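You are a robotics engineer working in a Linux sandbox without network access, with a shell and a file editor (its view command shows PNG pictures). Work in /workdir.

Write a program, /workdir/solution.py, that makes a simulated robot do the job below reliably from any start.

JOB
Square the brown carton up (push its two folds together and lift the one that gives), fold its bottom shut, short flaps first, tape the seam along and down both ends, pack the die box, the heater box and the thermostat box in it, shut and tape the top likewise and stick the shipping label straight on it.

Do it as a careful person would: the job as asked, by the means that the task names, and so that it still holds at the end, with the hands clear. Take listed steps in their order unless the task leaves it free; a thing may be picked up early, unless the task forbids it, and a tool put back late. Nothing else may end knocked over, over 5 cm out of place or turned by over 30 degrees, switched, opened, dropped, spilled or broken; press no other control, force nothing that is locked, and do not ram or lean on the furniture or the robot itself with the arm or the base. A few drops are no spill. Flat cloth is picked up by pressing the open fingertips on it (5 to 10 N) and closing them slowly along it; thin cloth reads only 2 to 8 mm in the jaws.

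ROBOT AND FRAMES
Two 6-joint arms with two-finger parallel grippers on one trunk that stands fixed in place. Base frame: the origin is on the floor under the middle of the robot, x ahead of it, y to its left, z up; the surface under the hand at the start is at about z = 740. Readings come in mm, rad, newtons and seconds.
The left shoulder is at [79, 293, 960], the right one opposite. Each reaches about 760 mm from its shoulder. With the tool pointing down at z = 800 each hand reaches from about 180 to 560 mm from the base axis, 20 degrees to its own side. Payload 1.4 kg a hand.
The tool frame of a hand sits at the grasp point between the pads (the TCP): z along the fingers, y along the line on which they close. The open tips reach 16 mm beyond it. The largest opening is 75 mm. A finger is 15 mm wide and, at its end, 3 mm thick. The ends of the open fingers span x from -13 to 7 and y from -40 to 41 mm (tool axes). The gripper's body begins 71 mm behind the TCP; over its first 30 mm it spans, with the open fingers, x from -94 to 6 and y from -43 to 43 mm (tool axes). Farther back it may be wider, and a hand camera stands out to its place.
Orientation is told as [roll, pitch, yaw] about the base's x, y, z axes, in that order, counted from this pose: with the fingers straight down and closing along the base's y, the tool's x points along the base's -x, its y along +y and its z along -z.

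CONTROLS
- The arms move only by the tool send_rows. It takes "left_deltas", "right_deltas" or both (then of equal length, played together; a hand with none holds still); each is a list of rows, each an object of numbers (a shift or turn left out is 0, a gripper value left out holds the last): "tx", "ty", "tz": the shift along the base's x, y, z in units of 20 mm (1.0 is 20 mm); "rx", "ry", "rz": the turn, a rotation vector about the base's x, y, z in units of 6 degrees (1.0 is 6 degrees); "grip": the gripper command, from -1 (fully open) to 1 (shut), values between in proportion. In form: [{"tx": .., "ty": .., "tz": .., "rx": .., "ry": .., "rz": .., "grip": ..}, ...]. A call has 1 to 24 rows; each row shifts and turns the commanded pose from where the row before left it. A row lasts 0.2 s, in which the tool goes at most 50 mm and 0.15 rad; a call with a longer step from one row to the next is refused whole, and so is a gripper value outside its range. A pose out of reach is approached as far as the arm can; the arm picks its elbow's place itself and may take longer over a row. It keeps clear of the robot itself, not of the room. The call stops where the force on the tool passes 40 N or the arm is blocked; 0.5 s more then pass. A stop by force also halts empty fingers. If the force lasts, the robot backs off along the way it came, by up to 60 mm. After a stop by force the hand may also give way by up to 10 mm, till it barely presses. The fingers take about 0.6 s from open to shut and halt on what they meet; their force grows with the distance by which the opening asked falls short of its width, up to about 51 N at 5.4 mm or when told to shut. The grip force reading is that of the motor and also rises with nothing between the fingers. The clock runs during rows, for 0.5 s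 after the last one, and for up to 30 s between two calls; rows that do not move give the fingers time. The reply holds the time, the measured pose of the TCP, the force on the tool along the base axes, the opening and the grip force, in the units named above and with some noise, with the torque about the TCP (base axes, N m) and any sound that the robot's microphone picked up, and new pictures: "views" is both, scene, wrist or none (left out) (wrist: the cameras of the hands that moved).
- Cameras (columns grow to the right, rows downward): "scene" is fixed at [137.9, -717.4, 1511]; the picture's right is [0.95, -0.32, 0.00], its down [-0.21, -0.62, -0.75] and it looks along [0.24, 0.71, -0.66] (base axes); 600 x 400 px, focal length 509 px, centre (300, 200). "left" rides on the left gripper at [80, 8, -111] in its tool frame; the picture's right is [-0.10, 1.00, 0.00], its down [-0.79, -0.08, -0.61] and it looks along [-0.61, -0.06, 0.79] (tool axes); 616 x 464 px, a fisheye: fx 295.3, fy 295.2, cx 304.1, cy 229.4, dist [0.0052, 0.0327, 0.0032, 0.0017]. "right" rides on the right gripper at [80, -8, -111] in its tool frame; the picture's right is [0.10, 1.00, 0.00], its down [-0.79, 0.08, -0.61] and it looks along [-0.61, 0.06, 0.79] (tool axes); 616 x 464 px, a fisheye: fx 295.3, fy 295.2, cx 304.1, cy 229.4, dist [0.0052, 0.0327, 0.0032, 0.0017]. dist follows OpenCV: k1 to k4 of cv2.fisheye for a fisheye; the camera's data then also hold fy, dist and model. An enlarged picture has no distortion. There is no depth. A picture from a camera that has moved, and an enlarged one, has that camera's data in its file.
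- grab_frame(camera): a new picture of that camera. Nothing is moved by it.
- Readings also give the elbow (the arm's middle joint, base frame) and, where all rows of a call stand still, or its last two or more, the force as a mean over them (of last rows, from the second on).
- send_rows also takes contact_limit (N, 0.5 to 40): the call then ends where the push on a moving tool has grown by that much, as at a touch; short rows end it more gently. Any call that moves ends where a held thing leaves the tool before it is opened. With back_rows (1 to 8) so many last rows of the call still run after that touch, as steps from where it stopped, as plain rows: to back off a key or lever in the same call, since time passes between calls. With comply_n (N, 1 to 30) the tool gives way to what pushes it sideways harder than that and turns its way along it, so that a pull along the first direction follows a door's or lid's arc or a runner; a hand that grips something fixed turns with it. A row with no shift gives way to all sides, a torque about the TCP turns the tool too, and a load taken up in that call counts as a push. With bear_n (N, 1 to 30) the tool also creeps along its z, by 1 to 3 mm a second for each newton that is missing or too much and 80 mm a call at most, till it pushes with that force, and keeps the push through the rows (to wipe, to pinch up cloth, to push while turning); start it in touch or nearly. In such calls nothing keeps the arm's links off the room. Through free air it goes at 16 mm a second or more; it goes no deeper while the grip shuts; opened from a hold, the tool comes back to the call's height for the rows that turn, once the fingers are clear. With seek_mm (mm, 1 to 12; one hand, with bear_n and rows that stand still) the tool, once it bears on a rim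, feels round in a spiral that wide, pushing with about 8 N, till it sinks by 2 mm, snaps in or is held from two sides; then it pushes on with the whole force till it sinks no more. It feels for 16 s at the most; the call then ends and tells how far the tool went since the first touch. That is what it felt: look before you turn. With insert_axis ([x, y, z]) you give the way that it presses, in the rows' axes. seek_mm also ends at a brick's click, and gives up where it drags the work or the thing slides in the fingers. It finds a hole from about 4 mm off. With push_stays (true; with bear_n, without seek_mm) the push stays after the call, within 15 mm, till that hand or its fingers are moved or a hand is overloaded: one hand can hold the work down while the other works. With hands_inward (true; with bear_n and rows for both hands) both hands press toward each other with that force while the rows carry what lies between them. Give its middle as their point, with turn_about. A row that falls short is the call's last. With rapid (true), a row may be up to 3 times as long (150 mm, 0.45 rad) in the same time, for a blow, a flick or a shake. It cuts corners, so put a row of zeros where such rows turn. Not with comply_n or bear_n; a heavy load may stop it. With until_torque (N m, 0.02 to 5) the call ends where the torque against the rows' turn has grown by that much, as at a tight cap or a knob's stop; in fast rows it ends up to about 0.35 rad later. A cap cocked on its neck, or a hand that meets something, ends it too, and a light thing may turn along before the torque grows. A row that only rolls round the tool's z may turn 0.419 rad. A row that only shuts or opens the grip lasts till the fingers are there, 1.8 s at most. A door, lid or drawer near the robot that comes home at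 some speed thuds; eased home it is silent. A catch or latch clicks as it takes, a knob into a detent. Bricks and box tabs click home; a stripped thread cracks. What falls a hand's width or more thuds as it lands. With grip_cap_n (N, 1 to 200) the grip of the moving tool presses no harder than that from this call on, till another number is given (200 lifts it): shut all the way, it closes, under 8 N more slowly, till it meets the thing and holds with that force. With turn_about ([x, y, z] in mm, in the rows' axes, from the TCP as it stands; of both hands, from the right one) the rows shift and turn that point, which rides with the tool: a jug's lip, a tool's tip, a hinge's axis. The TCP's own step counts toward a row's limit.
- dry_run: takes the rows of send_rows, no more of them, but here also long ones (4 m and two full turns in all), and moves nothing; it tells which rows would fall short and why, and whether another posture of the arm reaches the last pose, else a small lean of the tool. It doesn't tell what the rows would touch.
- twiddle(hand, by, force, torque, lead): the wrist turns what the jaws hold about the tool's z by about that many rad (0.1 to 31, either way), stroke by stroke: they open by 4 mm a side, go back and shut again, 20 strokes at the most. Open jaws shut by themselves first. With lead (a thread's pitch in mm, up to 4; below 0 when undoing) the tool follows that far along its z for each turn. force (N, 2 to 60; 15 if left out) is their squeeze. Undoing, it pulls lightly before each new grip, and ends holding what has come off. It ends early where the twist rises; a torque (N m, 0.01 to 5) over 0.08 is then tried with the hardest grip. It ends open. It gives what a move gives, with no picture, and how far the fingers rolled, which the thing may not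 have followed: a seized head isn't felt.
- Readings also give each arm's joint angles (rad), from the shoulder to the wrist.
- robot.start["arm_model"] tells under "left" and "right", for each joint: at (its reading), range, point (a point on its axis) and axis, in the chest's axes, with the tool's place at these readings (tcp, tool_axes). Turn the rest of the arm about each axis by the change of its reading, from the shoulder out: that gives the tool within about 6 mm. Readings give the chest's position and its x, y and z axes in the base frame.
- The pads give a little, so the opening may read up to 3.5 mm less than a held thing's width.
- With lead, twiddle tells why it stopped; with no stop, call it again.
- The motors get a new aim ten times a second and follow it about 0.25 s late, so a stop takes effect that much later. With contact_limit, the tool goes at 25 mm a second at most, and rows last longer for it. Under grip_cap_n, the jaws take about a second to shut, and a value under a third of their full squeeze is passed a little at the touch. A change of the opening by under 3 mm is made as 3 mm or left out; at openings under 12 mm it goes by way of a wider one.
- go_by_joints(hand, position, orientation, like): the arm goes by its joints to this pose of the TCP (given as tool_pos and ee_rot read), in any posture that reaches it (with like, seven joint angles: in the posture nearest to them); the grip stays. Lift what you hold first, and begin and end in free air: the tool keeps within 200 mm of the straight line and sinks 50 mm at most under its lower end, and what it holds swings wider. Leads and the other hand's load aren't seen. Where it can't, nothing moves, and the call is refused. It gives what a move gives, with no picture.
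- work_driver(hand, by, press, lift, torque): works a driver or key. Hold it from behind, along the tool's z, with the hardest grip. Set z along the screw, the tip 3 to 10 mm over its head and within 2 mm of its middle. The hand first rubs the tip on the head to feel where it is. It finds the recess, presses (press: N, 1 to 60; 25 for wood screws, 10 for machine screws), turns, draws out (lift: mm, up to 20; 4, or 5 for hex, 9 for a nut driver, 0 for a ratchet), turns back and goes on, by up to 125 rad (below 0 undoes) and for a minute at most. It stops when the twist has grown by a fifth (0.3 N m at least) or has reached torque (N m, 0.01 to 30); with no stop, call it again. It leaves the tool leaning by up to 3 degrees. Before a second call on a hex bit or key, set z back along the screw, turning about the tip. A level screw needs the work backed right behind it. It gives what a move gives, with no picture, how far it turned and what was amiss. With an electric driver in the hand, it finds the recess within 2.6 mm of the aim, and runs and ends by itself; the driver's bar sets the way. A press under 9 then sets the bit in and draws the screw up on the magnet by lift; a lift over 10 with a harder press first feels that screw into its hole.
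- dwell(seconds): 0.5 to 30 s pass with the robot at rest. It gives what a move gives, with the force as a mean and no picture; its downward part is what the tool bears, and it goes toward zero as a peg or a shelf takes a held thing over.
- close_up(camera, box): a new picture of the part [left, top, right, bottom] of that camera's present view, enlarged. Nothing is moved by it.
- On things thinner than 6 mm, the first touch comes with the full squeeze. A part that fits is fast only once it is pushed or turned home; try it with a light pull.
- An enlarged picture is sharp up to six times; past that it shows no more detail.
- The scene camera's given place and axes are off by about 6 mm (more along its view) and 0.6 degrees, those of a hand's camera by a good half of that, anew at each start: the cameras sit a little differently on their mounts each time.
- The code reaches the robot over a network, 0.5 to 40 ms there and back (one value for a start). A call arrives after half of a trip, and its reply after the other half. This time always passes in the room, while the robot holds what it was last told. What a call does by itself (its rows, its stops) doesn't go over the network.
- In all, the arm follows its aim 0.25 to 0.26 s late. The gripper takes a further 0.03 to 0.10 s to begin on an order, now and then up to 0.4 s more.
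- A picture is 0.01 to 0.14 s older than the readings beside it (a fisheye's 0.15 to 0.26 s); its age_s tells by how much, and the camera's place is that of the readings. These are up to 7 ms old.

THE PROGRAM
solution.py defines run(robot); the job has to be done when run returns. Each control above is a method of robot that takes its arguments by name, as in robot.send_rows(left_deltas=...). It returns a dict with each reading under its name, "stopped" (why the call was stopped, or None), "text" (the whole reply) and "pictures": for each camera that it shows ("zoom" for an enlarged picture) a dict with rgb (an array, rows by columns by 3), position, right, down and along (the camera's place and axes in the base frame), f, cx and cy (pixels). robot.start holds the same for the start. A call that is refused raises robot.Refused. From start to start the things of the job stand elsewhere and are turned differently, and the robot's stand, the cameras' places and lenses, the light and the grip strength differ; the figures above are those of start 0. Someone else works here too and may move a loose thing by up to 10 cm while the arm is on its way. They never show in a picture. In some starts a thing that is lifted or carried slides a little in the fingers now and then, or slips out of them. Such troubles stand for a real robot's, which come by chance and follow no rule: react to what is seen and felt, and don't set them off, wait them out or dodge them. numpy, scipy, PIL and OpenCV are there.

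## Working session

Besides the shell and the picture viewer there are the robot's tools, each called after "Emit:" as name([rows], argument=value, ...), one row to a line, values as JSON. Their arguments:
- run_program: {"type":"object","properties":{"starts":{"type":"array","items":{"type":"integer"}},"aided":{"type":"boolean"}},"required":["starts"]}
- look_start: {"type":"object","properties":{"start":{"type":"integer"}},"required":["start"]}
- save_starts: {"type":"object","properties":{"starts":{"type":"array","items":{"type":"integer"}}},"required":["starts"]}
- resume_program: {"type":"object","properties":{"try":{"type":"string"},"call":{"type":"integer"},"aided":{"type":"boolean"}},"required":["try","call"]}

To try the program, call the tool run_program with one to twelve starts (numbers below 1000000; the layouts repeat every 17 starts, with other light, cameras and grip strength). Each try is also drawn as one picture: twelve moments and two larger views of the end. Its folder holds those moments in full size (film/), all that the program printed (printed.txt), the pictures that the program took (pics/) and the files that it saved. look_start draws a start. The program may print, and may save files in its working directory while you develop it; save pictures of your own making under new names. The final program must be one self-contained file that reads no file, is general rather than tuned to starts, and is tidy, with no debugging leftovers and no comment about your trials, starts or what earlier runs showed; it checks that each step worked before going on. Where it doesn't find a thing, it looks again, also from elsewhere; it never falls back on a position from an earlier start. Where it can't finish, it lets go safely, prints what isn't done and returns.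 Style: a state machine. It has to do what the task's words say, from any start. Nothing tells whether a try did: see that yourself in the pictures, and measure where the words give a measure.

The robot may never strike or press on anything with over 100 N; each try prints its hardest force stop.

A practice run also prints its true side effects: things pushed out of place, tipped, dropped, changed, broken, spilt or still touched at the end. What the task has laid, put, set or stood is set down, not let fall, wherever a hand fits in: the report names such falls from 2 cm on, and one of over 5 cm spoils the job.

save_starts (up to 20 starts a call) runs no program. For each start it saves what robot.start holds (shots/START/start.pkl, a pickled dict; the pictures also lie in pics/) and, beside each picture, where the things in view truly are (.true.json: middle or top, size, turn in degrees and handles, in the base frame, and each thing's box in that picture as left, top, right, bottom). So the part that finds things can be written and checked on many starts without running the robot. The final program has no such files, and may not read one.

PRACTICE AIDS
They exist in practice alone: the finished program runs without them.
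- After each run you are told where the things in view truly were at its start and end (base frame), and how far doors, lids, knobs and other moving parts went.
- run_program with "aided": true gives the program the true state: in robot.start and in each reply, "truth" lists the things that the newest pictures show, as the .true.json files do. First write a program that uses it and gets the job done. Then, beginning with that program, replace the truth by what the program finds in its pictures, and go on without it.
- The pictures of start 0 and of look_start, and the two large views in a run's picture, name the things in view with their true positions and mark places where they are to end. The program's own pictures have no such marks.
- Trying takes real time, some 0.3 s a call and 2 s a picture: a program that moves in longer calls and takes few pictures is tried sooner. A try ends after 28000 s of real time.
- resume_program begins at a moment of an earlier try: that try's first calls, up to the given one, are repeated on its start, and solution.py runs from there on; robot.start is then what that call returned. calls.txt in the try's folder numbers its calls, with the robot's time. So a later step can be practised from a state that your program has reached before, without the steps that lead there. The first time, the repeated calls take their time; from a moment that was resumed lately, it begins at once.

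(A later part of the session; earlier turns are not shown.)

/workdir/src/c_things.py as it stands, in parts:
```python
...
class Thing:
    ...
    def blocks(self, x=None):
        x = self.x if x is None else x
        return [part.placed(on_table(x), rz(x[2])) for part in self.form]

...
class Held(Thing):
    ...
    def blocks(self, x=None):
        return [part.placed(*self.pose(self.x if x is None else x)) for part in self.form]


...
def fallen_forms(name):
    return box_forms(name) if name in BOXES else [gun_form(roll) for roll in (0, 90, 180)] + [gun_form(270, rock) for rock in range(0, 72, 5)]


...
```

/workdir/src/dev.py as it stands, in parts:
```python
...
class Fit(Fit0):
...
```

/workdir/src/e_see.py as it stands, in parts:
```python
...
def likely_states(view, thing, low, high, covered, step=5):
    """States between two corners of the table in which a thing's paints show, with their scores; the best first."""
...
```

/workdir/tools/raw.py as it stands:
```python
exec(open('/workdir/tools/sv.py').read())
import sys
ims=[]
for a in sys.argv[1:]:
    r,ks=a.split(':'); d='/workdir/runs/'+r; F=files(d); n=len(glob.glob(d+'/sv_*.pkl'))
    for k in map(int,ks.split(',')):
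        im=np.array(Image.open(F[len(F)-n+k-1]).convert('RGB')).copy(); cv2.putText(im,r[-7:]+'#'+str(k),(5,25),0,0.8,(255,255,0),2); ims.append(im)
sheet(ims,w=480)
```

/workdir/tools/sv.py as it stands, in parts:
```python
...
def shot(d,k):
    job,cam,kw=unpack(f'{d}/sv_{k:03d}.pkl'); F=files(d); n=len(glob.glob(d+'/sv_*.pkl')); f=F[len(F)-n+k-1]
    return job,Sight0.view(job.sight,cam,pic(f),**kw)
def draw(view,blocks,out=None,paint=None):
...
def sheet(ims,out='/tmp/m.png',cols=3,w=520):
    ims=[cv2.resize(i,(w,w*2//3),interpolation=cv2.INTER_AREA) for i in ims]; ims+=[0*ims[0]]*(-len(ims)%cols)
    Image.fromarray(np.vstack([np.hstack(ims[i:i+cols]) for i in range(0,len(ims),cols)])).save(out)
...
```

View /workdir/runs/110_start17/film.png

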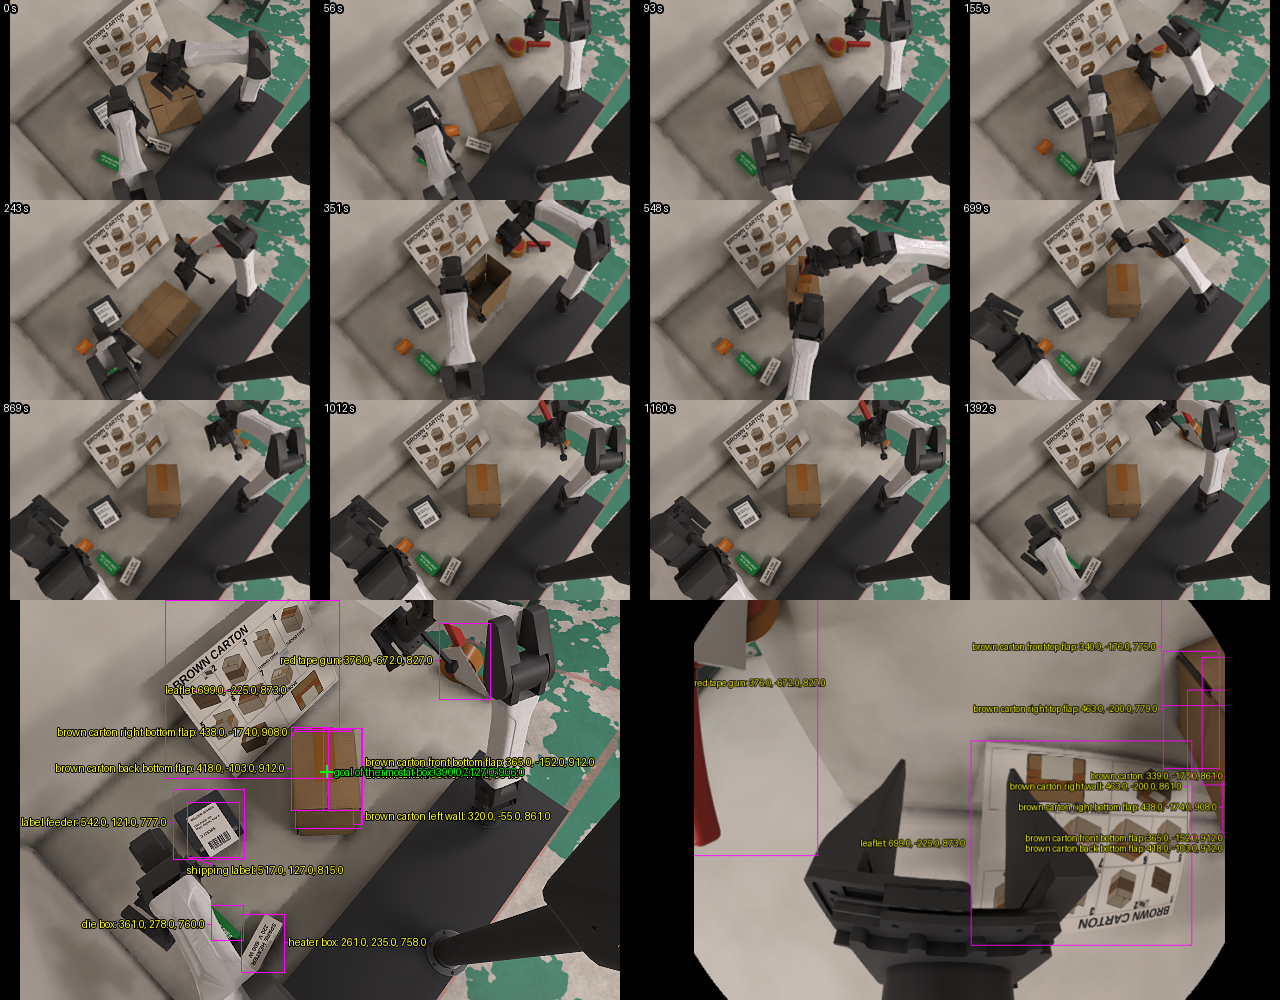

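```bash
cd /workdir && f=runs/110_start17/log.txt; n=$(grep -n "^\[375\]" $f | head -1 | cut -d: -f1); sed -n "$((n+1)),$((n+200))p" $f | grep -v "lower:\|make_way" | cut -c1-150 | sed 's/C\[339,-177,861\]y-45t90.*//; s/<move_gun.* |/ |/' | head -90; cat src/f_sight.py
```

```text
[376] t636 leave:1580<put:1574 | r [ 495 -426 822] e[-1.2 -3 8.8] r3 F[-4 -2 1] g52
=== ready_gun call 376 t636
[378] pic#73 scene 
[379] t650 peek:1179<seek:1211<find_gun:1803<ready_gun: | r [ 330 -450 990] e[ 3.7 -1 9 ] r2 F[ 2 -2 1] g52
[380] pic#74 right 
[381] pic#75 right 
[383] pic#76 scene 
   LOCATE tape gun x=[ 398. -607.  182.] err=[-3.4 -2.4  4.9]
[384] t685 grasp:1507<take:1528 | r [ 451 -629 821] e[ 0.6 -4.9 3.9] r1 F[-3 2 -0] g52
[385] pic#77 right 
   RECHECK tape gun x=[ 397. -613.  175.] err=[-6.3  0.8 -1.1] m0.01 s0.08 n1
[387] t688 grasp:1509<take:1528 | r [ 452 -637 793] e[ 0.4 0.1 -0.4] r1 F[-3 3 0] g52
[387] t688 grasp:1509<take:1528 | r [ 452 -637 793] e[ 0.4 0.1 -0.4] r1 F[-3 3 0] g52
[388] t690 grasp:1510<take:1528 | r [ 451 -632 764] e[-5.2 5.3 0.4] r2 F[-5 3 1] g52
[389] t690 grasp:1513<take:1528 | r [ 452 -633 764] e[-4.8 4.3 0.4] r1 F[-5 4 3] g52
[390] t693 grasp:1515<take:1528 | r [ 459 -639 748] e[-0.3 -1.7 0.1] r1 F[-4 4 3] g22
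[391] t694 take:1529 | r [ 461 -641 788] e[ 4.8 -4.2 -1 ] r1 F[-1 2 -2] g22
[392] t698 put:1571 | r [ 488 -497 816] e[-12.1 5.6 -9.2] r2 F[-2 0 -2] g22
[394] t700 put:1572 | r [ 498 -489 821] e[-0.8 -0.7 -2.1] r1 F[-4 -2 -3] g22
[394] t700 put:1572 | r [ 498 -489 821] e[-0.8 -0.7 -2.1] r1 F[-4 -2 -3] g22
[400] t707 let_go:1565<leave:1579<put:1574 | r [ 504 -504 796] e[ 4.7 -1.6 14.3] r3 F[-5 -0 4] g52
[401] t708 leave:1580<put:1574 | r [ 496 -426 823] e[-0.6 -3.7 9.3] r2 F[-3 -2 1] g52
=== ready_gun call 401 t708
[403] pic#78 scene 
[404] t720 peek:1179<seek:1211<find_gun:1803<ready_gun: | r [ 327 -449 985] e[0.7 0.4 4 ] r1 F[ 2 -2 0] g52
[405] pic#79 right 
[406] pic#80 right 
[407] pic#81 scene 
[408] t742 peek:1179<look_round:1188<seek:1211<find_gun | l [220 142 950] e[-0.3 2.2 -3.2] r1 F[ 2 -1 0] g70
[409] pic#82 left 
[410] t754 peek:1179<look_round:1188<seek:1211<find_gun | l [222 296 952] e[-4.8 -3.6 -1.4] r1 F[ 2 -1 1] g70
[411] pic#83 left 
[412] t765 peek:1179<look_round:1188<seek:1211<find_gun | l [355 175 938] e[ 3.1 3.5 -7.1] r1 F[-3 2 -2] g70
[413] pic#84 left 
[414] t778 peek:1179<look_round:1188<seek:1211<find_gun | l [507 259 949] e[-0.8 3.3 4.5] r1 F[-4 -0 -1] g70
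[415] pic#85 left 
[416] t790 peek:1179<look_round:1188<seek:1211<find_gun | l [522 56 927] e[ 0.7 -5 1.3] r1 F[ 1 -1 2] g70
[417] pic#86 left 
[418] t804 peek:1179<look_round:1188<seek:1211<find_gun | l [377 322 937] e[-2 2.1 1 ] r0 F[ 2 -1 1] g70
[419] pic#87 left 
   LOCATE tape gun x=[ 436. -477.  179.] err=[ 60.  194.7 -11. ]
[420] t823 grasp:1507<take:1528 | r [ 483 -478 883] e[ 0.2 -0.3 -0.4] r0 F[-4 2 -1] g52
[421] t824 grasp:1507<take:1528 | r [ 483 -478 884] e[0.6 0.1 0.5] r0 F[ 1 -1 1] g62
[422] pic#88 right 
   RECHECK tape gun x=[ 436. -477.  179.] err=[ 60.  194.7 -11. ] m0.00 s0.21 n0
TROUBLE the tape gun is no longer where it was ['ready_gun:1821', 'bring_gun:1811', 'move_gun:1793', 'take:1528', 'grasp:1508', 'recheck:2434', 'reche
=== ready_gun call 422 t824
[423] t827 back_off:1596<recover:1697 | l [355 296 999] e[-1.4 -1.7 0.8] r0 F[-1 0 -2] g70 | r [ 482 -478 894] e[ 0.4 0.5 -0.2] r0 F[ 0 -0 -1] g62
[424] pic#89 scene 
[425] pic#90 scene 
[426] t840 peek:1179<seek:1211<find_gun:1803<ready_gun: | r [ 322 -439 918] e[-4.3 0.4 -3 ] r0 F[ 2 -1 2] g62
[427] pic#91 right 
[428] pic#92 right 
[429] t855 peek:1179<seek:1211<find_gun:1803<ready_gun: | l [ 318 -313 921] e[ 7.5 -0.5 7.3] r1 F[-3 6 -2] g70
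[430] pic#93 left 
[431] pic#94 left 
[434] pic#95 scene 
[435] t885 peek:1179<look_round:1188<seek:1211<find_gun | l [222 141 950] e[ 1.4 1.5 -3.5] r2 F[ 3 -1 1] g70
[436] pic#96 left 
[437] t899 peek:1179<look_round:1188<seek:1211<find_gun | l [223 295 952] e[-3.2 -5.1 -1.6] r1 F[ 2 -0 1] g70
[438] pic#97 left 
[439] t912 peek:1179<look_round:1188<seek:1211<find_gun | l [353 170 939] e[ 0.8 -1 -5.4] r1 F[-3 2 -1] g70
[440] pic#98 left 
[441] t925 peek:1179<look_round:1188<seek:1211<find_gun | l [506 262 951] e[-1.6 6.5 6.1] r1 F[-4 -0 -2] g70
[442] pic#99 left 
[443] t938 peek:1179<look_round:1188<seek:1211<find_gun | l [524 58 932] e[ 2 -2.7 5.4] r1 F[-0 0 1] g70
[444] pic#100 left 
[445] t951 peek:1179<look_round:1188<seek:1211<find_gun | l [376 320 932] e[-3.6 0.2 -3.6] r1 F[ 2 -1 0] g70
[446] pic#101 left 
   LOCATE tape gun x=[ 436. -477.  179.] err=[ 60.  194.7 -11. ]
[447] t969 grasp:1507<take:1528 | r [ 483 -479 897] e[ 3.9 -0.6 5 ] r1 F[-4 2 -2] g62
[448] pic#102 right 
   RECHECK tape gun x=[ 436. -477.  179.] err=[ 60.  194.7 -11. ] m0.00 s0.22 n0
TROUBLE the tape gun is no longer where it was ['ready_gun:1821', 'bring_gun:1811', 'move_gun:1793', 'take:1528', 'grasp:1508', 'recheck:2434', 'reche
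=== ready_gun call 448 t969
[449] t972 back_off:1596<recover:1697 | l [356 294 992] e[ 0.5 -1.3 -2 ] r0 F[ 0 0 -2] g70 | r [ 479 -478 905] e[-1.9 0.2 -1.9] r1 F[-3 2 -1] g62
[450] pic#103 scene 
[451] pic#104 scene 
[452] t983 peek:1179<seek:1211<find_gun:1803<ready_gun: | r [ 324 -439 920] e[-2 0.1 -0.8] r0 F[ 3 -2 1] g62
[453] pic#105 right 
[454] pic#106 right 
[455] t996 peek:1179<seek:1211<find_gun:1803<ready_gun: | l [ 320 -313 919] e[ 9.4 -1.4 5 ] r1 F[-2 6 -1] g70
[456] pic#107 left 
[457] pic#108 left 
[460] pic#109 scene 
[461] t1027 peek:1179<look_round:1188<seek:1211<find_gun | l [219 144 951] e[-1.2 4.6 -2.1] r2 F[ 2 -2 0] g70
[462] pic#110 left 
[463] t1041 peek:1179<look_round:1188<seek:1211<find_gun | l [224 296 952] e[-2.8 -4.3 -1.8] r1 F[ 1 -0 1] g70
[464] pic#111 left 
[465] t1055 peek:1179<look_round:1188<seek:1211<find_gun | l [355 172 945] e[3.7 0.3 0.1] r0 F[-3 1 -1] g70
class Sight:
    """The cameras. They find the things, and their own errors and those of the arms.

    bias: the scene camera's shift and turn, then for each arm its joints' offsets, its shift and that of its camera."""
    REGION = V(150, -700), V(900, 480)
    FIRST = {LEFT: 6, RIGHT: 18}

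    def __init__(self, rig, space):
        self.rig, self.space, self.things = rig, space, things_of_the_job()
        self.white = {camera: white_of(picture) for camera, picture in rig.now['pictures'].items()}
        root = np.diag([6, 6, 8, 0.01, 0.01, 0.01] + 2*[0.01, 0.012, 0.012, 0.05, 0.035, 0.035, 4, 4, 3, 4, 3, 5])
        for h, k in self.FIRST.items():
            root[k + 6:k + 9, k:k + 6] = -rig.arm[h].levers(rig.joints(h), TCP).T @ root[k:k + 6, k:k + 6]
        self.prior = self.bias, self.spread = np.zeros(len(root)), root @ root.T
        self.views = [self.view(camera, rig.now['pictures'][camera], True) for camera in ('scene', *HANDS)]
        self.wide = self.views[0]

    def view(self, camera, picture, check_mount=False, bare=None):
        view = View(picture, self.white[camera], len(self.bias))
        if camera == 'scene':
            view.gain[:, :6] = np.eye(6)
        else:
            arm, q, k = self.rig.nominal[camera], self.rig.joints(camera), self.FIRST[camera]
            view.pivot, R = arm.pose(q)
            view.gain[:3, k + 9:k + 12] = R
            if check_mount:
                self.check_mount(view, R, self.rig.gap(camera))
            view.gain[:, k:k + 9] = np.block([[arm.levers(q, TCP).T, np.eye(3)], [arm.chain(q)[2].T, np.zeros((3, 3))]])
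            view.doubt = V(1.3, 1.3, 1.3, 0.006, 0.006, 0.006)
        view.error = view.gain @ self.bias
        for h in HANDS:
            centres, radii = self.rig.arm[h].spheres(self.rig.joints(h))
            shown = np.ones(len(radii), bool)
            shown[Arm.HAND_BALLS:-Arm.LINKS] = h != bare
            shown[Arm.PALM:Arm.HAND_BALLS] = shown[-Arm.LINKS:] = h != camera
            view.hide(centres[shown], radii[shown] + 3)
        return view

    def check_mount(self, view, R, gap):
        """Learns how a hand's camera sits from where it shows the open fingers."""
        fingers = Thing([Block(view.pivot + R @ (side*gap/2*EY) - TABLE*EZ, (2, 2*side, 2), 'dark', R, FINGER) for side in (-1, 1)])
        fingers.doubt, view.doubt = np.zeros(3), V(0.5, 0.5, 0.5, 0, 0, 0)
        fit = Fit([view], [fingers], *self.prior, (10, 6, 3, 2, 1.5))
        if fit.match > 0.55:
            self.bias, self.prior = self.bias + fit.bias - self.prior[0], (fit.bias, fit.spread)

    def take(self, camera, points=None, **how):
        """A new picture; of the scene camera, enlarged round these points. What the hands hold is left out, but for a bare one."""
        if camera == 'scene' and points is not None:
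            uv, size = self.wide.project(points, self.bias[:6]), V(*self.wide.grey.shape[::-1])
            half = np.clip(((np.ptp(uv, axis=0) + 70)/size).max(), 0.25, 1)*size/2
            middle = np.clip((uv.min(0) + uv.max(0))/2, half, size - half)
            if half[0] < 0.42*size[0]:
                box = [round(v) for v in (*middle - half, *middle + half)]
                return self.view(camera, self.rig.call('close_up', camera=camera, box=box)['pictures']['zoom'], **how)
        return self.view(camera, self.rig.call('grab_frame', camera=camera)['pictures'][camera], **how)

    def search(self, view, name, low, high):
        """Seeks a thing between two corners of the table, and notes where and in which form it is."""
        thing, found = self.things[name], []
        before = thing.form, thing.x
        for thing.form, thing.x in thing.variants():
            view.error = view.gain @ self.bias
            starts = likely_states(view, thing, low, high, self.space.blocks([name]))
            for state, score in [start for start in starts if start[1] > 0.25] + [(thing.x, 0.5)]*(name in self.space.things):
                fit = Fit([view], [thing], self.bias, self.spread, (14, 8, 5, 3, 3), [state])
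                if fit.match > 0.72 and fit.sight > thing.enough:
                    found.append((fit.match + 0.4*score + 0.2*fit.sight, thing.form, fit.states[0]))
        view.error, (thing.form, thing.x) = view.gain @ self.bias, before
        if found:
            _, thing.form, state = max(found, key=lambda option: option[0])
            thing.adopt(state)
            self.space.things[name] = thing
        return bool(found)

    def calibrate(self, views, known, reach, trust):
        """Fits all the known things at once, and learns the errors from that."""
        things = list(self.space.things.values())
        fit = things and Fit(views, things, *known, reach, trust=trust, guess=self.bias)
        if not fit or fit.match < 0.7 or fit.matched < 25:
            return False
        self.bias, self.spread = fit.bias, fit.spread
        for h, k in self.FIRST.items():
            self.rig.arm[h].offset, self.rig.arm[h].shift = fit.bias[k:k + 6], fit.bias[k + 6:k + 9]
        for thing, state in zip(things, fit.states):
            thing.adopt(state)
        return True

    def gather(self, view):
        """Learns from a view, and seeks in it what is still missing."""
        if view.doubt.any() and not self.calibrate([view], (self.bias, 2*self.spread), (35, 25, 15, 8, 5), 8):
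            return
        self.views.append(view)
        for name, thing in self.things.items():
            fit = name in self.space.things and Fit([view], [thing], self.bias, self.spread, (6, 3))
            if not fit or fit.match < 0.6 and fit.sight > thing.enough:
                self.search(view, name, *self.REGION)
        self.calibrate(self.views, self.prior, (6, 3), 1)

    def survey(self):
        """Finds all the things, from the scene camera and from postures of the hands all over the table."""
        first, self.views = self.views, []
        self.gather(first[0])
        views = self.look_round(HANDS)
        self.gather(next(views))
        for view in first[1:]:
            self.gather(view)
        for look in (((400, 200, 890, 0, 10), (330, -170, 860, 30, 0)), ((380, -10, 860, 30, 10), (400, -450, 890, 0, 10)),
                     ((440, -60, 870, 20, 35), (330, -400, 860, -20, 20)), ((300, 220, 900, -10, 0), (400, -230, 860, 25, 30))):
            self.space.travel(**{h: self.space.posture(h, V(x, y, z), rot(EX, -roll*self.rig.arm[h].side) @ rot(EY, -pitch) @ DOWN)
                                 for h, (x, y, z, roll, pitch) in zip(HANDS, look)})
            for h in HANDS:
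                self.gather(self.take(h, check_mount=True))
        while set(self.things) - set(self.space.things) and (view := next(views, None)):
            self.gather(view)
        missing = [name for name in self.things if name not in self.space.things]
        if missing:
            raise Trouble(f"can't find the {' and the '.join(missing)}")
        if not self.calibrate(self.views, self.prior, (4, 3, 3), 1):
            raise Trouble("the pictures don't agree")
        self.turn_by_slots(self.things['carton'])
        self.find_leaflet()

    def find_leaflet(self):
        """The leaflet stands at the back and faces the robot; it is known by its drawings."""
        leaflet = Thing(LEAFLET, 90)
        leaflet.x[2] = -90
        leaflet.x, score = max((likely_states(view, leaflet, *self.REGION, self.space.blocks())[0] for view in self.views),
                               key=lambda found: found[1])
        if score > 0.45:
            self.space.things['leaflet'] = leaflet

    def turn_by_slots(self, carton):
        """The flat carton's heading runs from its short upper panel to its long one; the slots lie between them."""
        def darkness(side):
            lines = np.array([[(side*(u - 30), side*v, 10) for v in (*range(-112, -60, 6), *range(64, 116, 6))] for u in range(-8, 9)])
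            total = 0
            for view in self.views:
                uv = view.project(carton.place + lines @ carton.axes.T)
                shade = (np.log(sample(view.grey, uv) + 0.05)*sample(view.whole, uv).min(0)).sum(1)
                total += np.median(shade) - shade.min()
            return total
        carton.x[2] = wrap(carton.x[2] + 180*(darkness(-1) > darkness(1)))

    def peek(self, h, target, side):
        """Points a hand's camera at a place, from one side or the other."""
        arm = self.rig.arm[h]
        poses = [rz(heading(target - arm.base) + turn) @ rot(EX, roll) @ rot(EY, -pitch) @ DOWN
                 for pitch in (5, 20, 35, 50) for roll in (0, 20*side) for turn in (0, 35*side)]
        q, margin = (np.array(part) for part in zip(*(arm.solve(target - far*R[:, 2], R) for far in (170, 230) for R in poses)))
        worth = np.minimum(np.minimum(margin, self.space.room({h: q})), 20) - 0.1*np.arange(len(q))
        if worth.max() > 0:
            self.space.travel(**{h: q[np.argmax(worth)]})
        return worth.max() > 0

    def look_round(self, free):
        """Views of the whole table: the scene camera's, then those of the free hands from here and there."""
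        self.space.make_way(self.wide.eye, grid((250, 400, 550), range(-450, 301, 150), (TABLE,)), free)
        yield self.take('scene')
        for x, y in ((230, 130), (240, 300), (400, 150), (560, 250), (600, 20), (420, 380), (280, -480), (500, -560), (260, -200)):
            h = LEFT if y > -100 else RIGHT
            if h in free and self.peek(h, V(x, y, TABLE + 60), 1):
                yield self.take(h)

    def glances(self, points, free):
        """Ever more laborious views of these points; only the free hands are moved for them."""
        uv = self.wide.project(points, self.bias[:6])
        if ((uv > 0) & (uv < self.wide.grey.shape[::-1])).all(1).mean() > 0.6:
            if sum(self.space.hiding(h, self.rig.joints(h), self.wide.eye, points) for h in HANDS) < 0.3 or not free:
                yield self.take('scene', points)
            if free:
                self.space.make_way(self.wide.eye, points, free)
                yield self.take('scene', points)
        middle = points.mean(0)
        for h in sorted(free, key=lambda h: norm(middle - self.rig.arm[h].base)):
            for side in (1, -1):
                if self.peek(h, middle, side):
                    yield self.take(h)

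    def seek(self, name, free=HANDS):
        """Seeks a thing where it was last, then all over the table. Returns the view that shows it, or None."""
        thing = self.things[name]
        for views, region in ((self.glances(thing.corners(), free), (thing.x[:2] - 150, thing.x[:2] + 150)),
                              (self.look_round(free), self.REGION)):
            for view in views:
                if self.search(view, name, *region):
                    return view
        return None

    def locate(self, name):
        view = self.seek(name)
        expect(view, f"can't find the {name}")
        return view

    def check_hold(self, h, form, origin, axes, doubt, *cameras):
        """Where the thing in a hand truly is: its origin and axes, given as they should be; None if it doesn't show there."""
        thing = Held(form, origin, axes, *self.rig.pose(h), doubt)
        fit = Fit([self.take(camera, thing.corners(), bare=h) for camera in cameras], [thing], self.bias, self.spread)
        return thing.pose(fit.states[0]) if fit.match > 0.5 and fit.matched > 12 else None

    def measure(self, view, thing):
        """The state of a thing that is about where it should be; None if it doesn't show there."""
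        fit = Fit([view], [thing], self.bias, self.spread)
        return fit.states[0] if fit.match > 0.6 and fit.matched > 12 else None

    def shows(self, view, paint, points):
        """The share of those of these points in sight that have this paint."""
        uv = view.project(points)[None]
        seen = sample(view.whole, uv) > 0.9
        expect(seen.mean() > 0.5, 'the view is blocked')
        return float((sample(view.paint(paint), uv)[seen] > 0.4).mean())

    def recheck(self, name, *cameras, tolerance=14):
        """A last look before a thing is touched: is it still where it was?"""
        thing = self.things[name]
        views, fits = [self.take(camera, thing.corners()) for camera in cameras], []
        for thing.form in thing.forms or [thing.form]:
            fits.append((Fit(views, [thing], self.bias, self.spread, (18, 10, 6, 3, 3), trust=2), thing.form))
        fit, thing.form = max(fits, key=lambda option: option[0].match + 0.4*option[0].sight)
        expect(fit.match > 0.55 or fit.sight < 0.1, f'the {name} is no longer where it was')
        if fit.matched > 25:
            before = thing.x
            thing.adopt(fit.states[0])
            expect(norm((thing.x - before)[:3]) < tolerance, f'the {name} has moved')
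        return fit
```

```bash
cd /workdir && python tools/raw.py 110_start17:68,70,71,73,74,75,76,77,78,79,80,87; cat tools/sv.py | head -50; sed -n 150,260p src/e_see.py
```

```text
# exec this; then job,view=shot('runs/064_start7',k); draw(view,blocks,out)
import glob, json, os
from PIL import Image
exec(''.join(open(f).read() for f in sorted(glob.glob('/workdir/src/[a-y]_*.py')))+open('/workdir/src/dev.py').read())
ROBOT=None
def pic(f):
    d=json.load(open(f[:-4]+'.json')); d['rgb']=np.array(Image.open(f).convert('RGB')); return d
def unpack(f):
    r=Up(io.BytesIO(zlib.decompress(open(f,'rb').read()))).load(); r[0].sight.wide.grey=np.zeros((400,600)); return r
def files(d): return [f for f in sorted(glob.glob(d+'/pics/*.png')) if not os.path.basename(f).startswith('000')]
def shot(d,k):
    job,cam,kw=unpack(f'{d}/sv_{k:03d}.pkl'); F=files(d); n=len(glob.glob(d+'/sv_*.pkl')); f=F[len(F)-n+k-1]
    return job,Sight0.view(job.sight,cam,pic(f),**kw)
def draw(view,blocks,out=None,paint=None):
    im=np.clip(view.rgb*170,0,255) if paint is None else np.dstack([np.clip(view.paint(paint),0,1)*255]*3)
    im=(im*(0.55+0.45*view.whole[...,None])).astype(np.uint8).copy()
    o=view.outline(blocks) if blocks else None
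    if o is not None:
        a,b,sh,n,p=o; uv=view.project(np.vstack([k.corners() for k in blocks])); at=uv[a]+sh[:,None]*(uv[b]-uv[a])
        off,clear,sight=view.edges(at,n,p,5)
        for q,f,c,s in zip(at,off,clear,sight): cv2.circle(im,(round(q[0]),round(q[1])),1,(0,255,0) if c>0.3 and abs(f)<2.5 else (255,0,0) if s else (0,120,255),-1)
    if out: Image.fromarray(im).save(out)
    return im
def sheet(ims,out='/tmp/m.png',cols=3,w=520):
    ims=[cv2.resize(i,(w,w*2//3),interpolation=cv2.INTER_AREA) for i in ims]; ims+=[0*ims[0]]*(-len(ims)%cols)
    Image.fromarray(np.vstack([np.hstack(ims[i:i+cols]) for i in range(0,len(ims),cols)])).save(out)
def log(*a): pass
        best = np.argmax(step*(1 - 0.5*(steps[3:-3]/reach)**2), 1).clip(1, 2*reach - 1)
        before, peak, after = (step[np.arange(len(at)), best + k] for k in (-1, 0, 1))
        offset = best - reach + np.clip(0.5*(after - before)/np.maximum(2*peak - before - after, 1e-3), -1, 1)
        return offset, ramp(peak, 0.25, 0.55), sight[:, reach] > 0.9


class Fit:
    """Adjusts the states of things, and the cameras' errors, till the things' edges lie on those seen.

    reach: how far (mm) an edge is sought in each round. match: the share of the edges in sight that lie right."""

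    def __init__(self, views, things, bias, spread, reach=(25, 15, 8, 5, 3, 3), starts=None, trust=1.0, guess=None):
        self.things, self.cuts = things, np.cumsum([len(thing.x) for thing in things])[:-1]
        start = np.concatenate(starts or [thing.x for thing in things])
        doubt = np.concatenate([thing.doubt for thing in things])/trust
        free, root = np.flatnonzero(doubt), np.linalg.cholesky(spread)
        size = len(free) + len(bias) + 6*len(views)
        to_state, to_bias = np.eye(len(start))[:, free]*doubt[free] @ np.eye(size)[:len(free)], root @ np.eye(size)[len(free):][:len(bias)]
        to_error = [view.gain @ to_bias + view.doubt[:, None]*np.eye(size)[size - 6*k - 6:][:6] for k, view in enumerate(views)]
        change = np.zeros(size) if guess is None else np.linalg.lstsq(to_bias, guess - bias, rcond=None)[0]
        for mm in reach:
            x = start + to_state @ change
            blocks, points = self.blocks(x), self.corners(x)
            varied = [self.corners(x + 0.2*np.eye(len(x))[j]) for j in free]
            H, g, tally = np.eye(size), -change, np.full(3, 1e-6)
            for view, gain in zip(views, to_error):
                view.error = view.gain @ bias + gain @ change
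                outline = view.outline(blocks)
                if outline is None:
                    continue
                a, b, share, normal, paints = outline

                def places(points, error=None):
                    uv = view.project(points, error)
                    return uv[a] + share[:, None]*(uv[b] - uv[a])
                at, scale = places(points), np.median(view.local(points[a])[:, 2])/view.f
                offset, clear, sight = view.edges(at, normal, paints, int(np.clip(mm/scale, 3, 45)))
                moved = [(places(other) - at)/0.2 for other in varied]
                moved += [(places(points, view.error + step) - at)/step.max() for step in np.diag([0.2]*3 + [1e-3]*3)]
                J, offset = dot(np.array(moved), normal).T @ np.vstack([to_state[free], gain])*scale, offset*scale
                worth, trial = clear*min(1.0, 7*scale/25)/(0.5 + 0.5*scale)**2, np.zeros(size)
                for tolerance in (0.6*mm, 0.3*mm + 0.3, 0.15*mm + 0.6):
                    weight = worth/(1 + ((offset - J @ trial)/tolerance)**2)
                    trial = np.linalg.solve(np.eye(size) + J.T*weight @ J, J.T @ (weight*offset))
                H, g = H + J.T*weight @ J, g + J.T @ (weight*offset)
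                tally += ((clear > 0.3) & (np.abs(offset) < 1.5 + scale) & sight).sum(), sight.sum(), len(sight)
            change = change + np.linalg.solve(H, g)
        left = np.linalg.inv(H)
        self.states, self.bias = np.split(start + to_state @ change, self.cuts), bias + to_bias @ change
        self.spread, self.doubt = to_bias @ left @ to_bias.T, np.sqrt(np.diag(to_state @ left @ to_state.T))
        self.matched, self.match, self.sight = tally[0], tally[0]/tally[1]/min(thing.likeness for thing in things), tally[1]/tally[2]

    def blocks(self, x):
        return [block for thing, state in zip(self.things, np.split(x, self.cuts)) for block in thing.blocks(state)]

    def corners(self, x):
        return np.vstack([block.corners() for block in self.blocks(x)])


def marks_of(blocks):
    """For each paint of a shape: points that show it, and the corners of the blocks that have it."""
    blocks, groups = [block for block in blocks if block.paint and block.half[:2].max() > 20], []
    for paint in dict.fromkeys(block.paint for block in blocks if block.paint != 'bare'):
        own, inside = [block for block in blocks if block.paint == paint], []
        for block in own:
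            share = block.hull[::1 if block.hull is CORNERS else 3]*np.maximum(0, block.half - 3 - 0.05*block.half.max())
            over = [other for other in blocks if other.paint not in (paint, 'ink') and other.centre[2] > block.centre[2]]
            inside += [p for p in block.centre + np.vstack([share, share*V(0.35, 0.8, 1), share*V(0.85, 0.2, 1)]) @ block.axes.T
                       if all(other.distance(p*FLAT + other.centre*EZ) > 0 for other in over)]
        groups.append((paint, np.array(inside)[::1 + len(inside)//100], np.vstack([block.corners() for block in own])))
    return groups


def round_about(corners, back):
    """Points just outside the outline of these corners, as seen from this direction."""
    rim = corners[cv2.convexHull((corners @ frame(back, y=EY)[:, :2]).astype(np.float32), returnPoints=False)[:, 0]]
    return np.vstack([a + np.linspace(0, 1, 2 + int(norm(b - a)/30))[:-1, None]*(b - a) + (5 + 0.06*norm(a*FLAT))*unit(cross(b - a, back))
                      for a, b in zip(rim, np.roll(rim, -1, 0))])


def likely_states(view, thing, low, high, covered, step=5):
    """States between two corners of the table in which a thing's paints show, with their scores; the best first."""
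    x = thing.x*(np.arange(len(thing.x)) > 2)
    groups, charts, bare = marks_of(thing.blocks(x)), {}, view.bare(covered)
    pad = int(1.06*np.linalg.norm(thing.corners(x)*FLAT, axis=1).max())//step + 3
    xs, ys = (np.arange(low[k]//step - pad, high[k]//step + pad + 1)*step for k in range(2))
    cells, size = grid(xs, ys, (0,)).reshape(len(xs), len(ys), 3), (len(xs) - 2*pad, len(ys) - 2*pad)
    aim = view.eye + view.axes[2]*(view.eye[2] - TABLE)/max(0.3, -view.axes[2, 2])
    back = unit(view.eye - on_table(np.clip(aim[:2], low + 150, high - 150)))

    def share(paint, points):
        total = np.zeros(size, np.float32)
        for i, j, z in np.round(points/V(step, step, 6)).astype(int) + (pad, pad, 0):
            if (paint, z) not in charts:
                charts[paint, z] = view.chart(paint, cells + 6*z*EZ, bare)
            total += charts[paint, z][i:i + size[0], j:j + size[1]]
        return total/len(points)

    def score(R):
        shares = [share(paint, inside @ R.T) for paint, inside, _ in groups]
        shares += [-share(paint, round_about(corners @ R.T, back)) for paint, _, corners in groups if paint != 'ink']
        return np.mean(shares, 0) + np.min(shares, 0)
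    headings = thing.x[2] + np.arange(-thing.period/2, thing.period/2, 6 if pad > 25 else 12)
    scores, found = np.array([score(R) for R in turns(headings)]), []
    for _ in range(4):
        k, i, j = np.unravel_index(np.argmax(scores), scores.shape)
        found.append((np.concatenate([[xs[pad + i], ys[pad + j], headings[k]], x[3:]]), float(scores[k, i, j])))
        scores[np.abs(wrap(headings - headings[k], thing.period)) < 25, max(0, i - 6):i + 7, max(0, j - 6):j + 7] = -1
    return found
```

View /tmp/m.png

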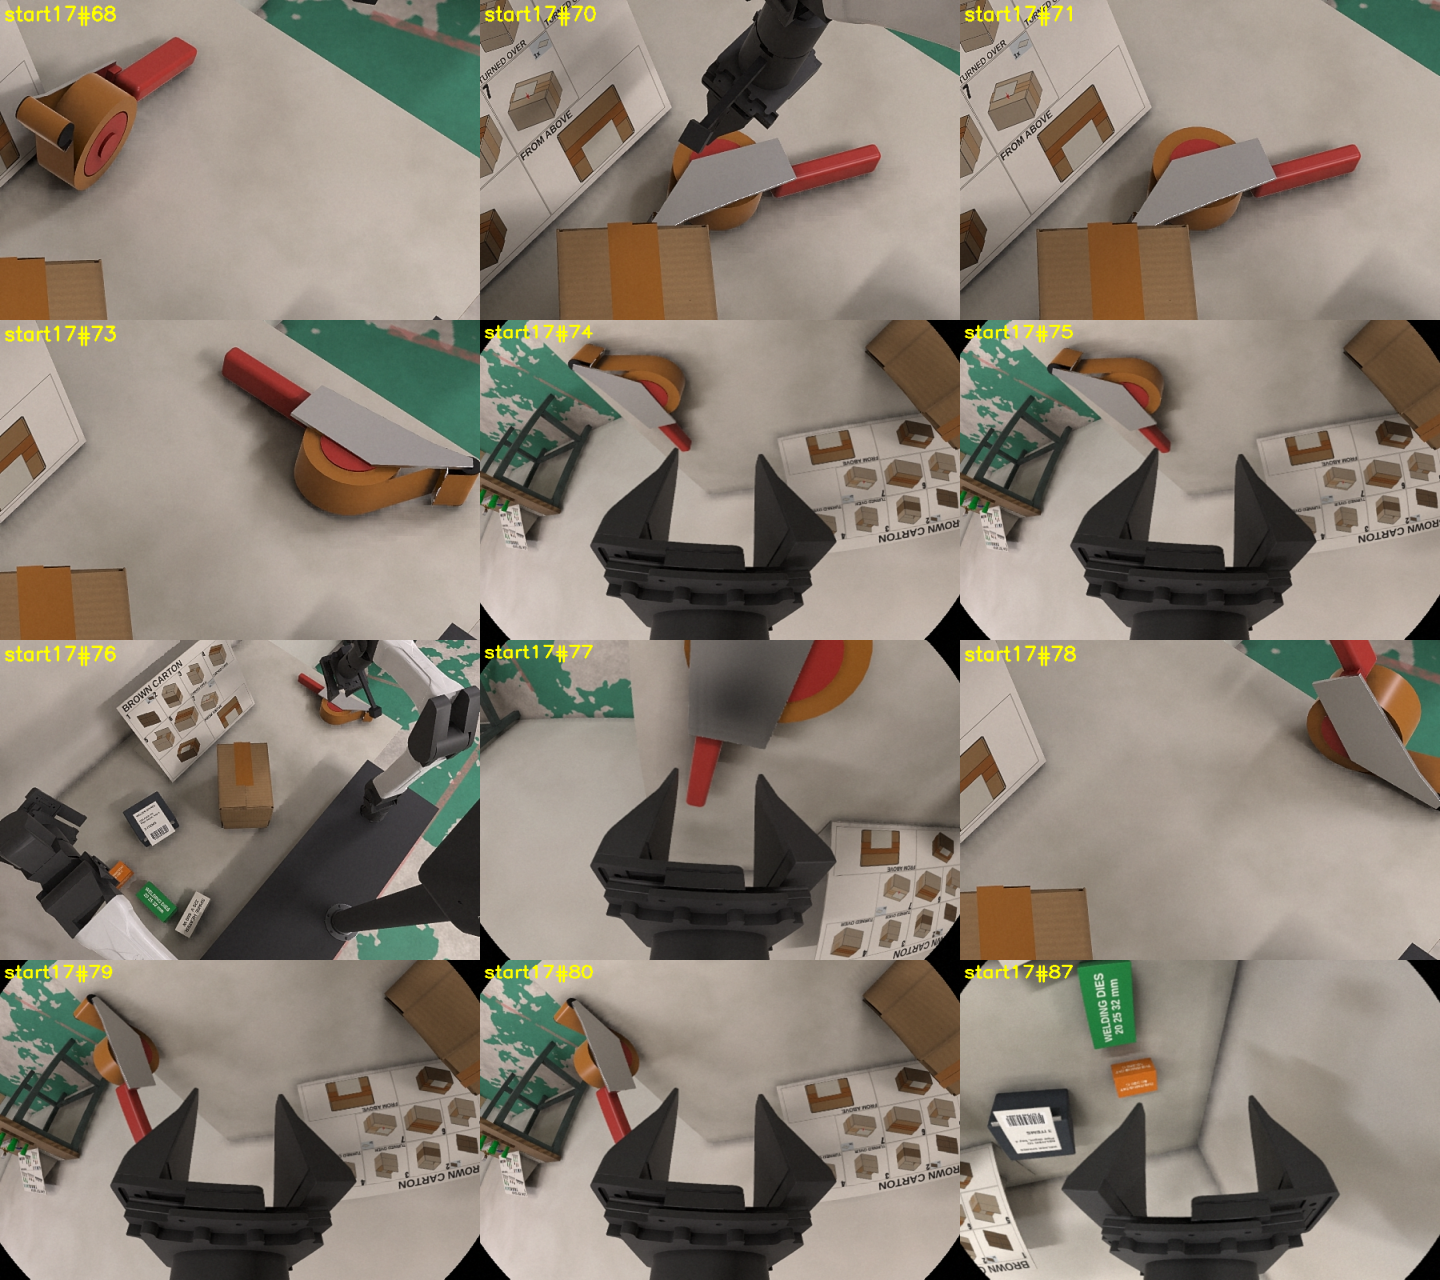

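```bash
cd /workdir && cat > /tmp/q.py <<'E'
exec(open('/workdir/tools/sv.py').read())
ims=[]
for k in (73,74,78,79):
    job,view=shot('runs/110_start17',k); S=job.sight; thing=S.things['tape gun']; x0=thing.x.copy(); res=[]
    print(k,x0.round(),len(thing.forms))
    F=fallen_forms('tape gun')
    for i,form in enumerate(F):
        thing.form,thing.x=form,x0
        view.error=view.gain@S.bias
        for state,score in likely_states(view,thing,x0[:2]-260,x0[:2]+260,S.space.blocks(['tape gun']))[:2]:
            fit=Fit([view],[thing],S.bias,S.spread,(14,8,5,3,3),[state])
            res.append((fit.match+0.4*score+0.2*fit.sight,i,score,fit.match,fit.sight,fit.states[0]))
    res.sort(key=lambda r:-r[0])
    for r in res[:4]: print('   ',np.round(r[:5],2),r[5].round())
    r=res[0]; thing.form=F[r[1]]
    fit=Fit([view],[thing],S.bias,S.spread,(3,3),[r[5]])
    ims.append(draw(view,thing.blocks(fit.states[0])))
sheet(ims,cols=2,w=660)
E
python /tmp/q.py; cat tools/gundry.py
```

```text
73 [ 436. -477.  179.] 18
    [1.2 2.  0.8 0.7 0.9] [ 393. -598.  181.]
    [ 0.9 11.   0.4  0.5  0.9] [ 395. -558.  192.]
    [0.8 6.  0.6 0.4 1. ] [ 398. -571.  172.]
    [0.8 5.  0.7 0.3 1. ] [ 400. -573.  168.]
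74 [ 436. -477.  179.] 18
    [1.1 2.  0.8 0.6 0.9] [ 397. -602.  176.]
    [0.8 5.  0.6 0.3 0.9] [ 395. -575.  161.]
    [0.7 9.  0.2 0.6 0.2] [ 549. -656.  320.]
    [0.7 3.  0.5 0.3 1. ] [ 389. -578.  158.]
78 [ 436. -477.  179.] 18
    [ 1.2 10.   0.1  1.1  0.1] [ 482. -764.  317.]
    [1.2 9.  0.1 1.1 0.1] [ 497. -774.  321.]
    [ 0.8 11.   0.1  0.7  0.1] [ 465. -752.  312.]
    [ 0.6 17.   0.2  0.4  0.9] [ 381. -659.  278.]
79 [ 436. -477.  179.] 18
    [1.3 8.  0.1 1.2 0. ] [ 575. -675.  323.]
    [ 1.3 15.   0.1  1.2  0. ] [ 530. -640.  323.]
    [1.3 6.  0.1 1.2 0. ] [ 615. -705.  149.]
    [1.3 5.  0.1 1.2 0. ] [ 615. -705.  149.]
exec(open('/workdir/tools/dry.py').read().split("if __name__=='__main__':")[0])
def case(a):
    s,x,roll=a; J=make(s); rig=J.rig; rig.worst=rig.near=99; st='ready_gun'
    while st=='ready_gun': st=J.ready_gun()
    J.choose_places(); c=J.carton; c.form=Form(False,False,(85,85,48,48)); c.x[:4]=*J.bench,-45,90; J.folded=4; J.stand_aside(*HANDS)
    J.gun.x=V(*x); J.gun.form=gun_form(roll); o=f'{s} home{J.gun_home.round()} place{J.gun_place.round()} from {x} {roll}:'; st='ready_gun'
    if J.space.distance(J.gun.corners(),['tape gun']).min()<0: return o+' overlap'
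    drag=J.drag
    def drag2(*a): J.note+=' DRAG'; return drag(*a)
    J.drag=drag2
    for J.tries in range(1,9):
        rig.worst=99; t0=time.time(); J.note=''
        try: st=J.ready_gun()
        except Trouble as e: o+=f' TROUBLE {e}'; break
        if st!='ready_gun': break
        o+=f'{J.note} {J.gun.x.round()}r{gun_roll(J.gun.form)} m{rig.worst:.0f} {time.time()-t0:.0f}s;'
    return o
if __name__=='__main__':
    r=np.random.default_rng(int(sys.argv[1]))
    C=[(4,(453,-518,98),270),(8,(583,-468,99),270),(13,(657,-450,105),0),(1,(661,-374,96),0),(12,(551,-536,152),180)]*(sys.argv[1]=='0')
    C+=[(int(r.integers(17)),(int(r.uniform(380,680)),int(r.uniform(-580,-330)),int(r.uniform(0,180))),int(r.choice([0,90,180,270,270]))) for _ in range(int(sys.argv[2]))]
    for o in Pool(2).imap(case,C): print(o.replace('. ',' ').replace('.]',']').replace('  ',' '))
```

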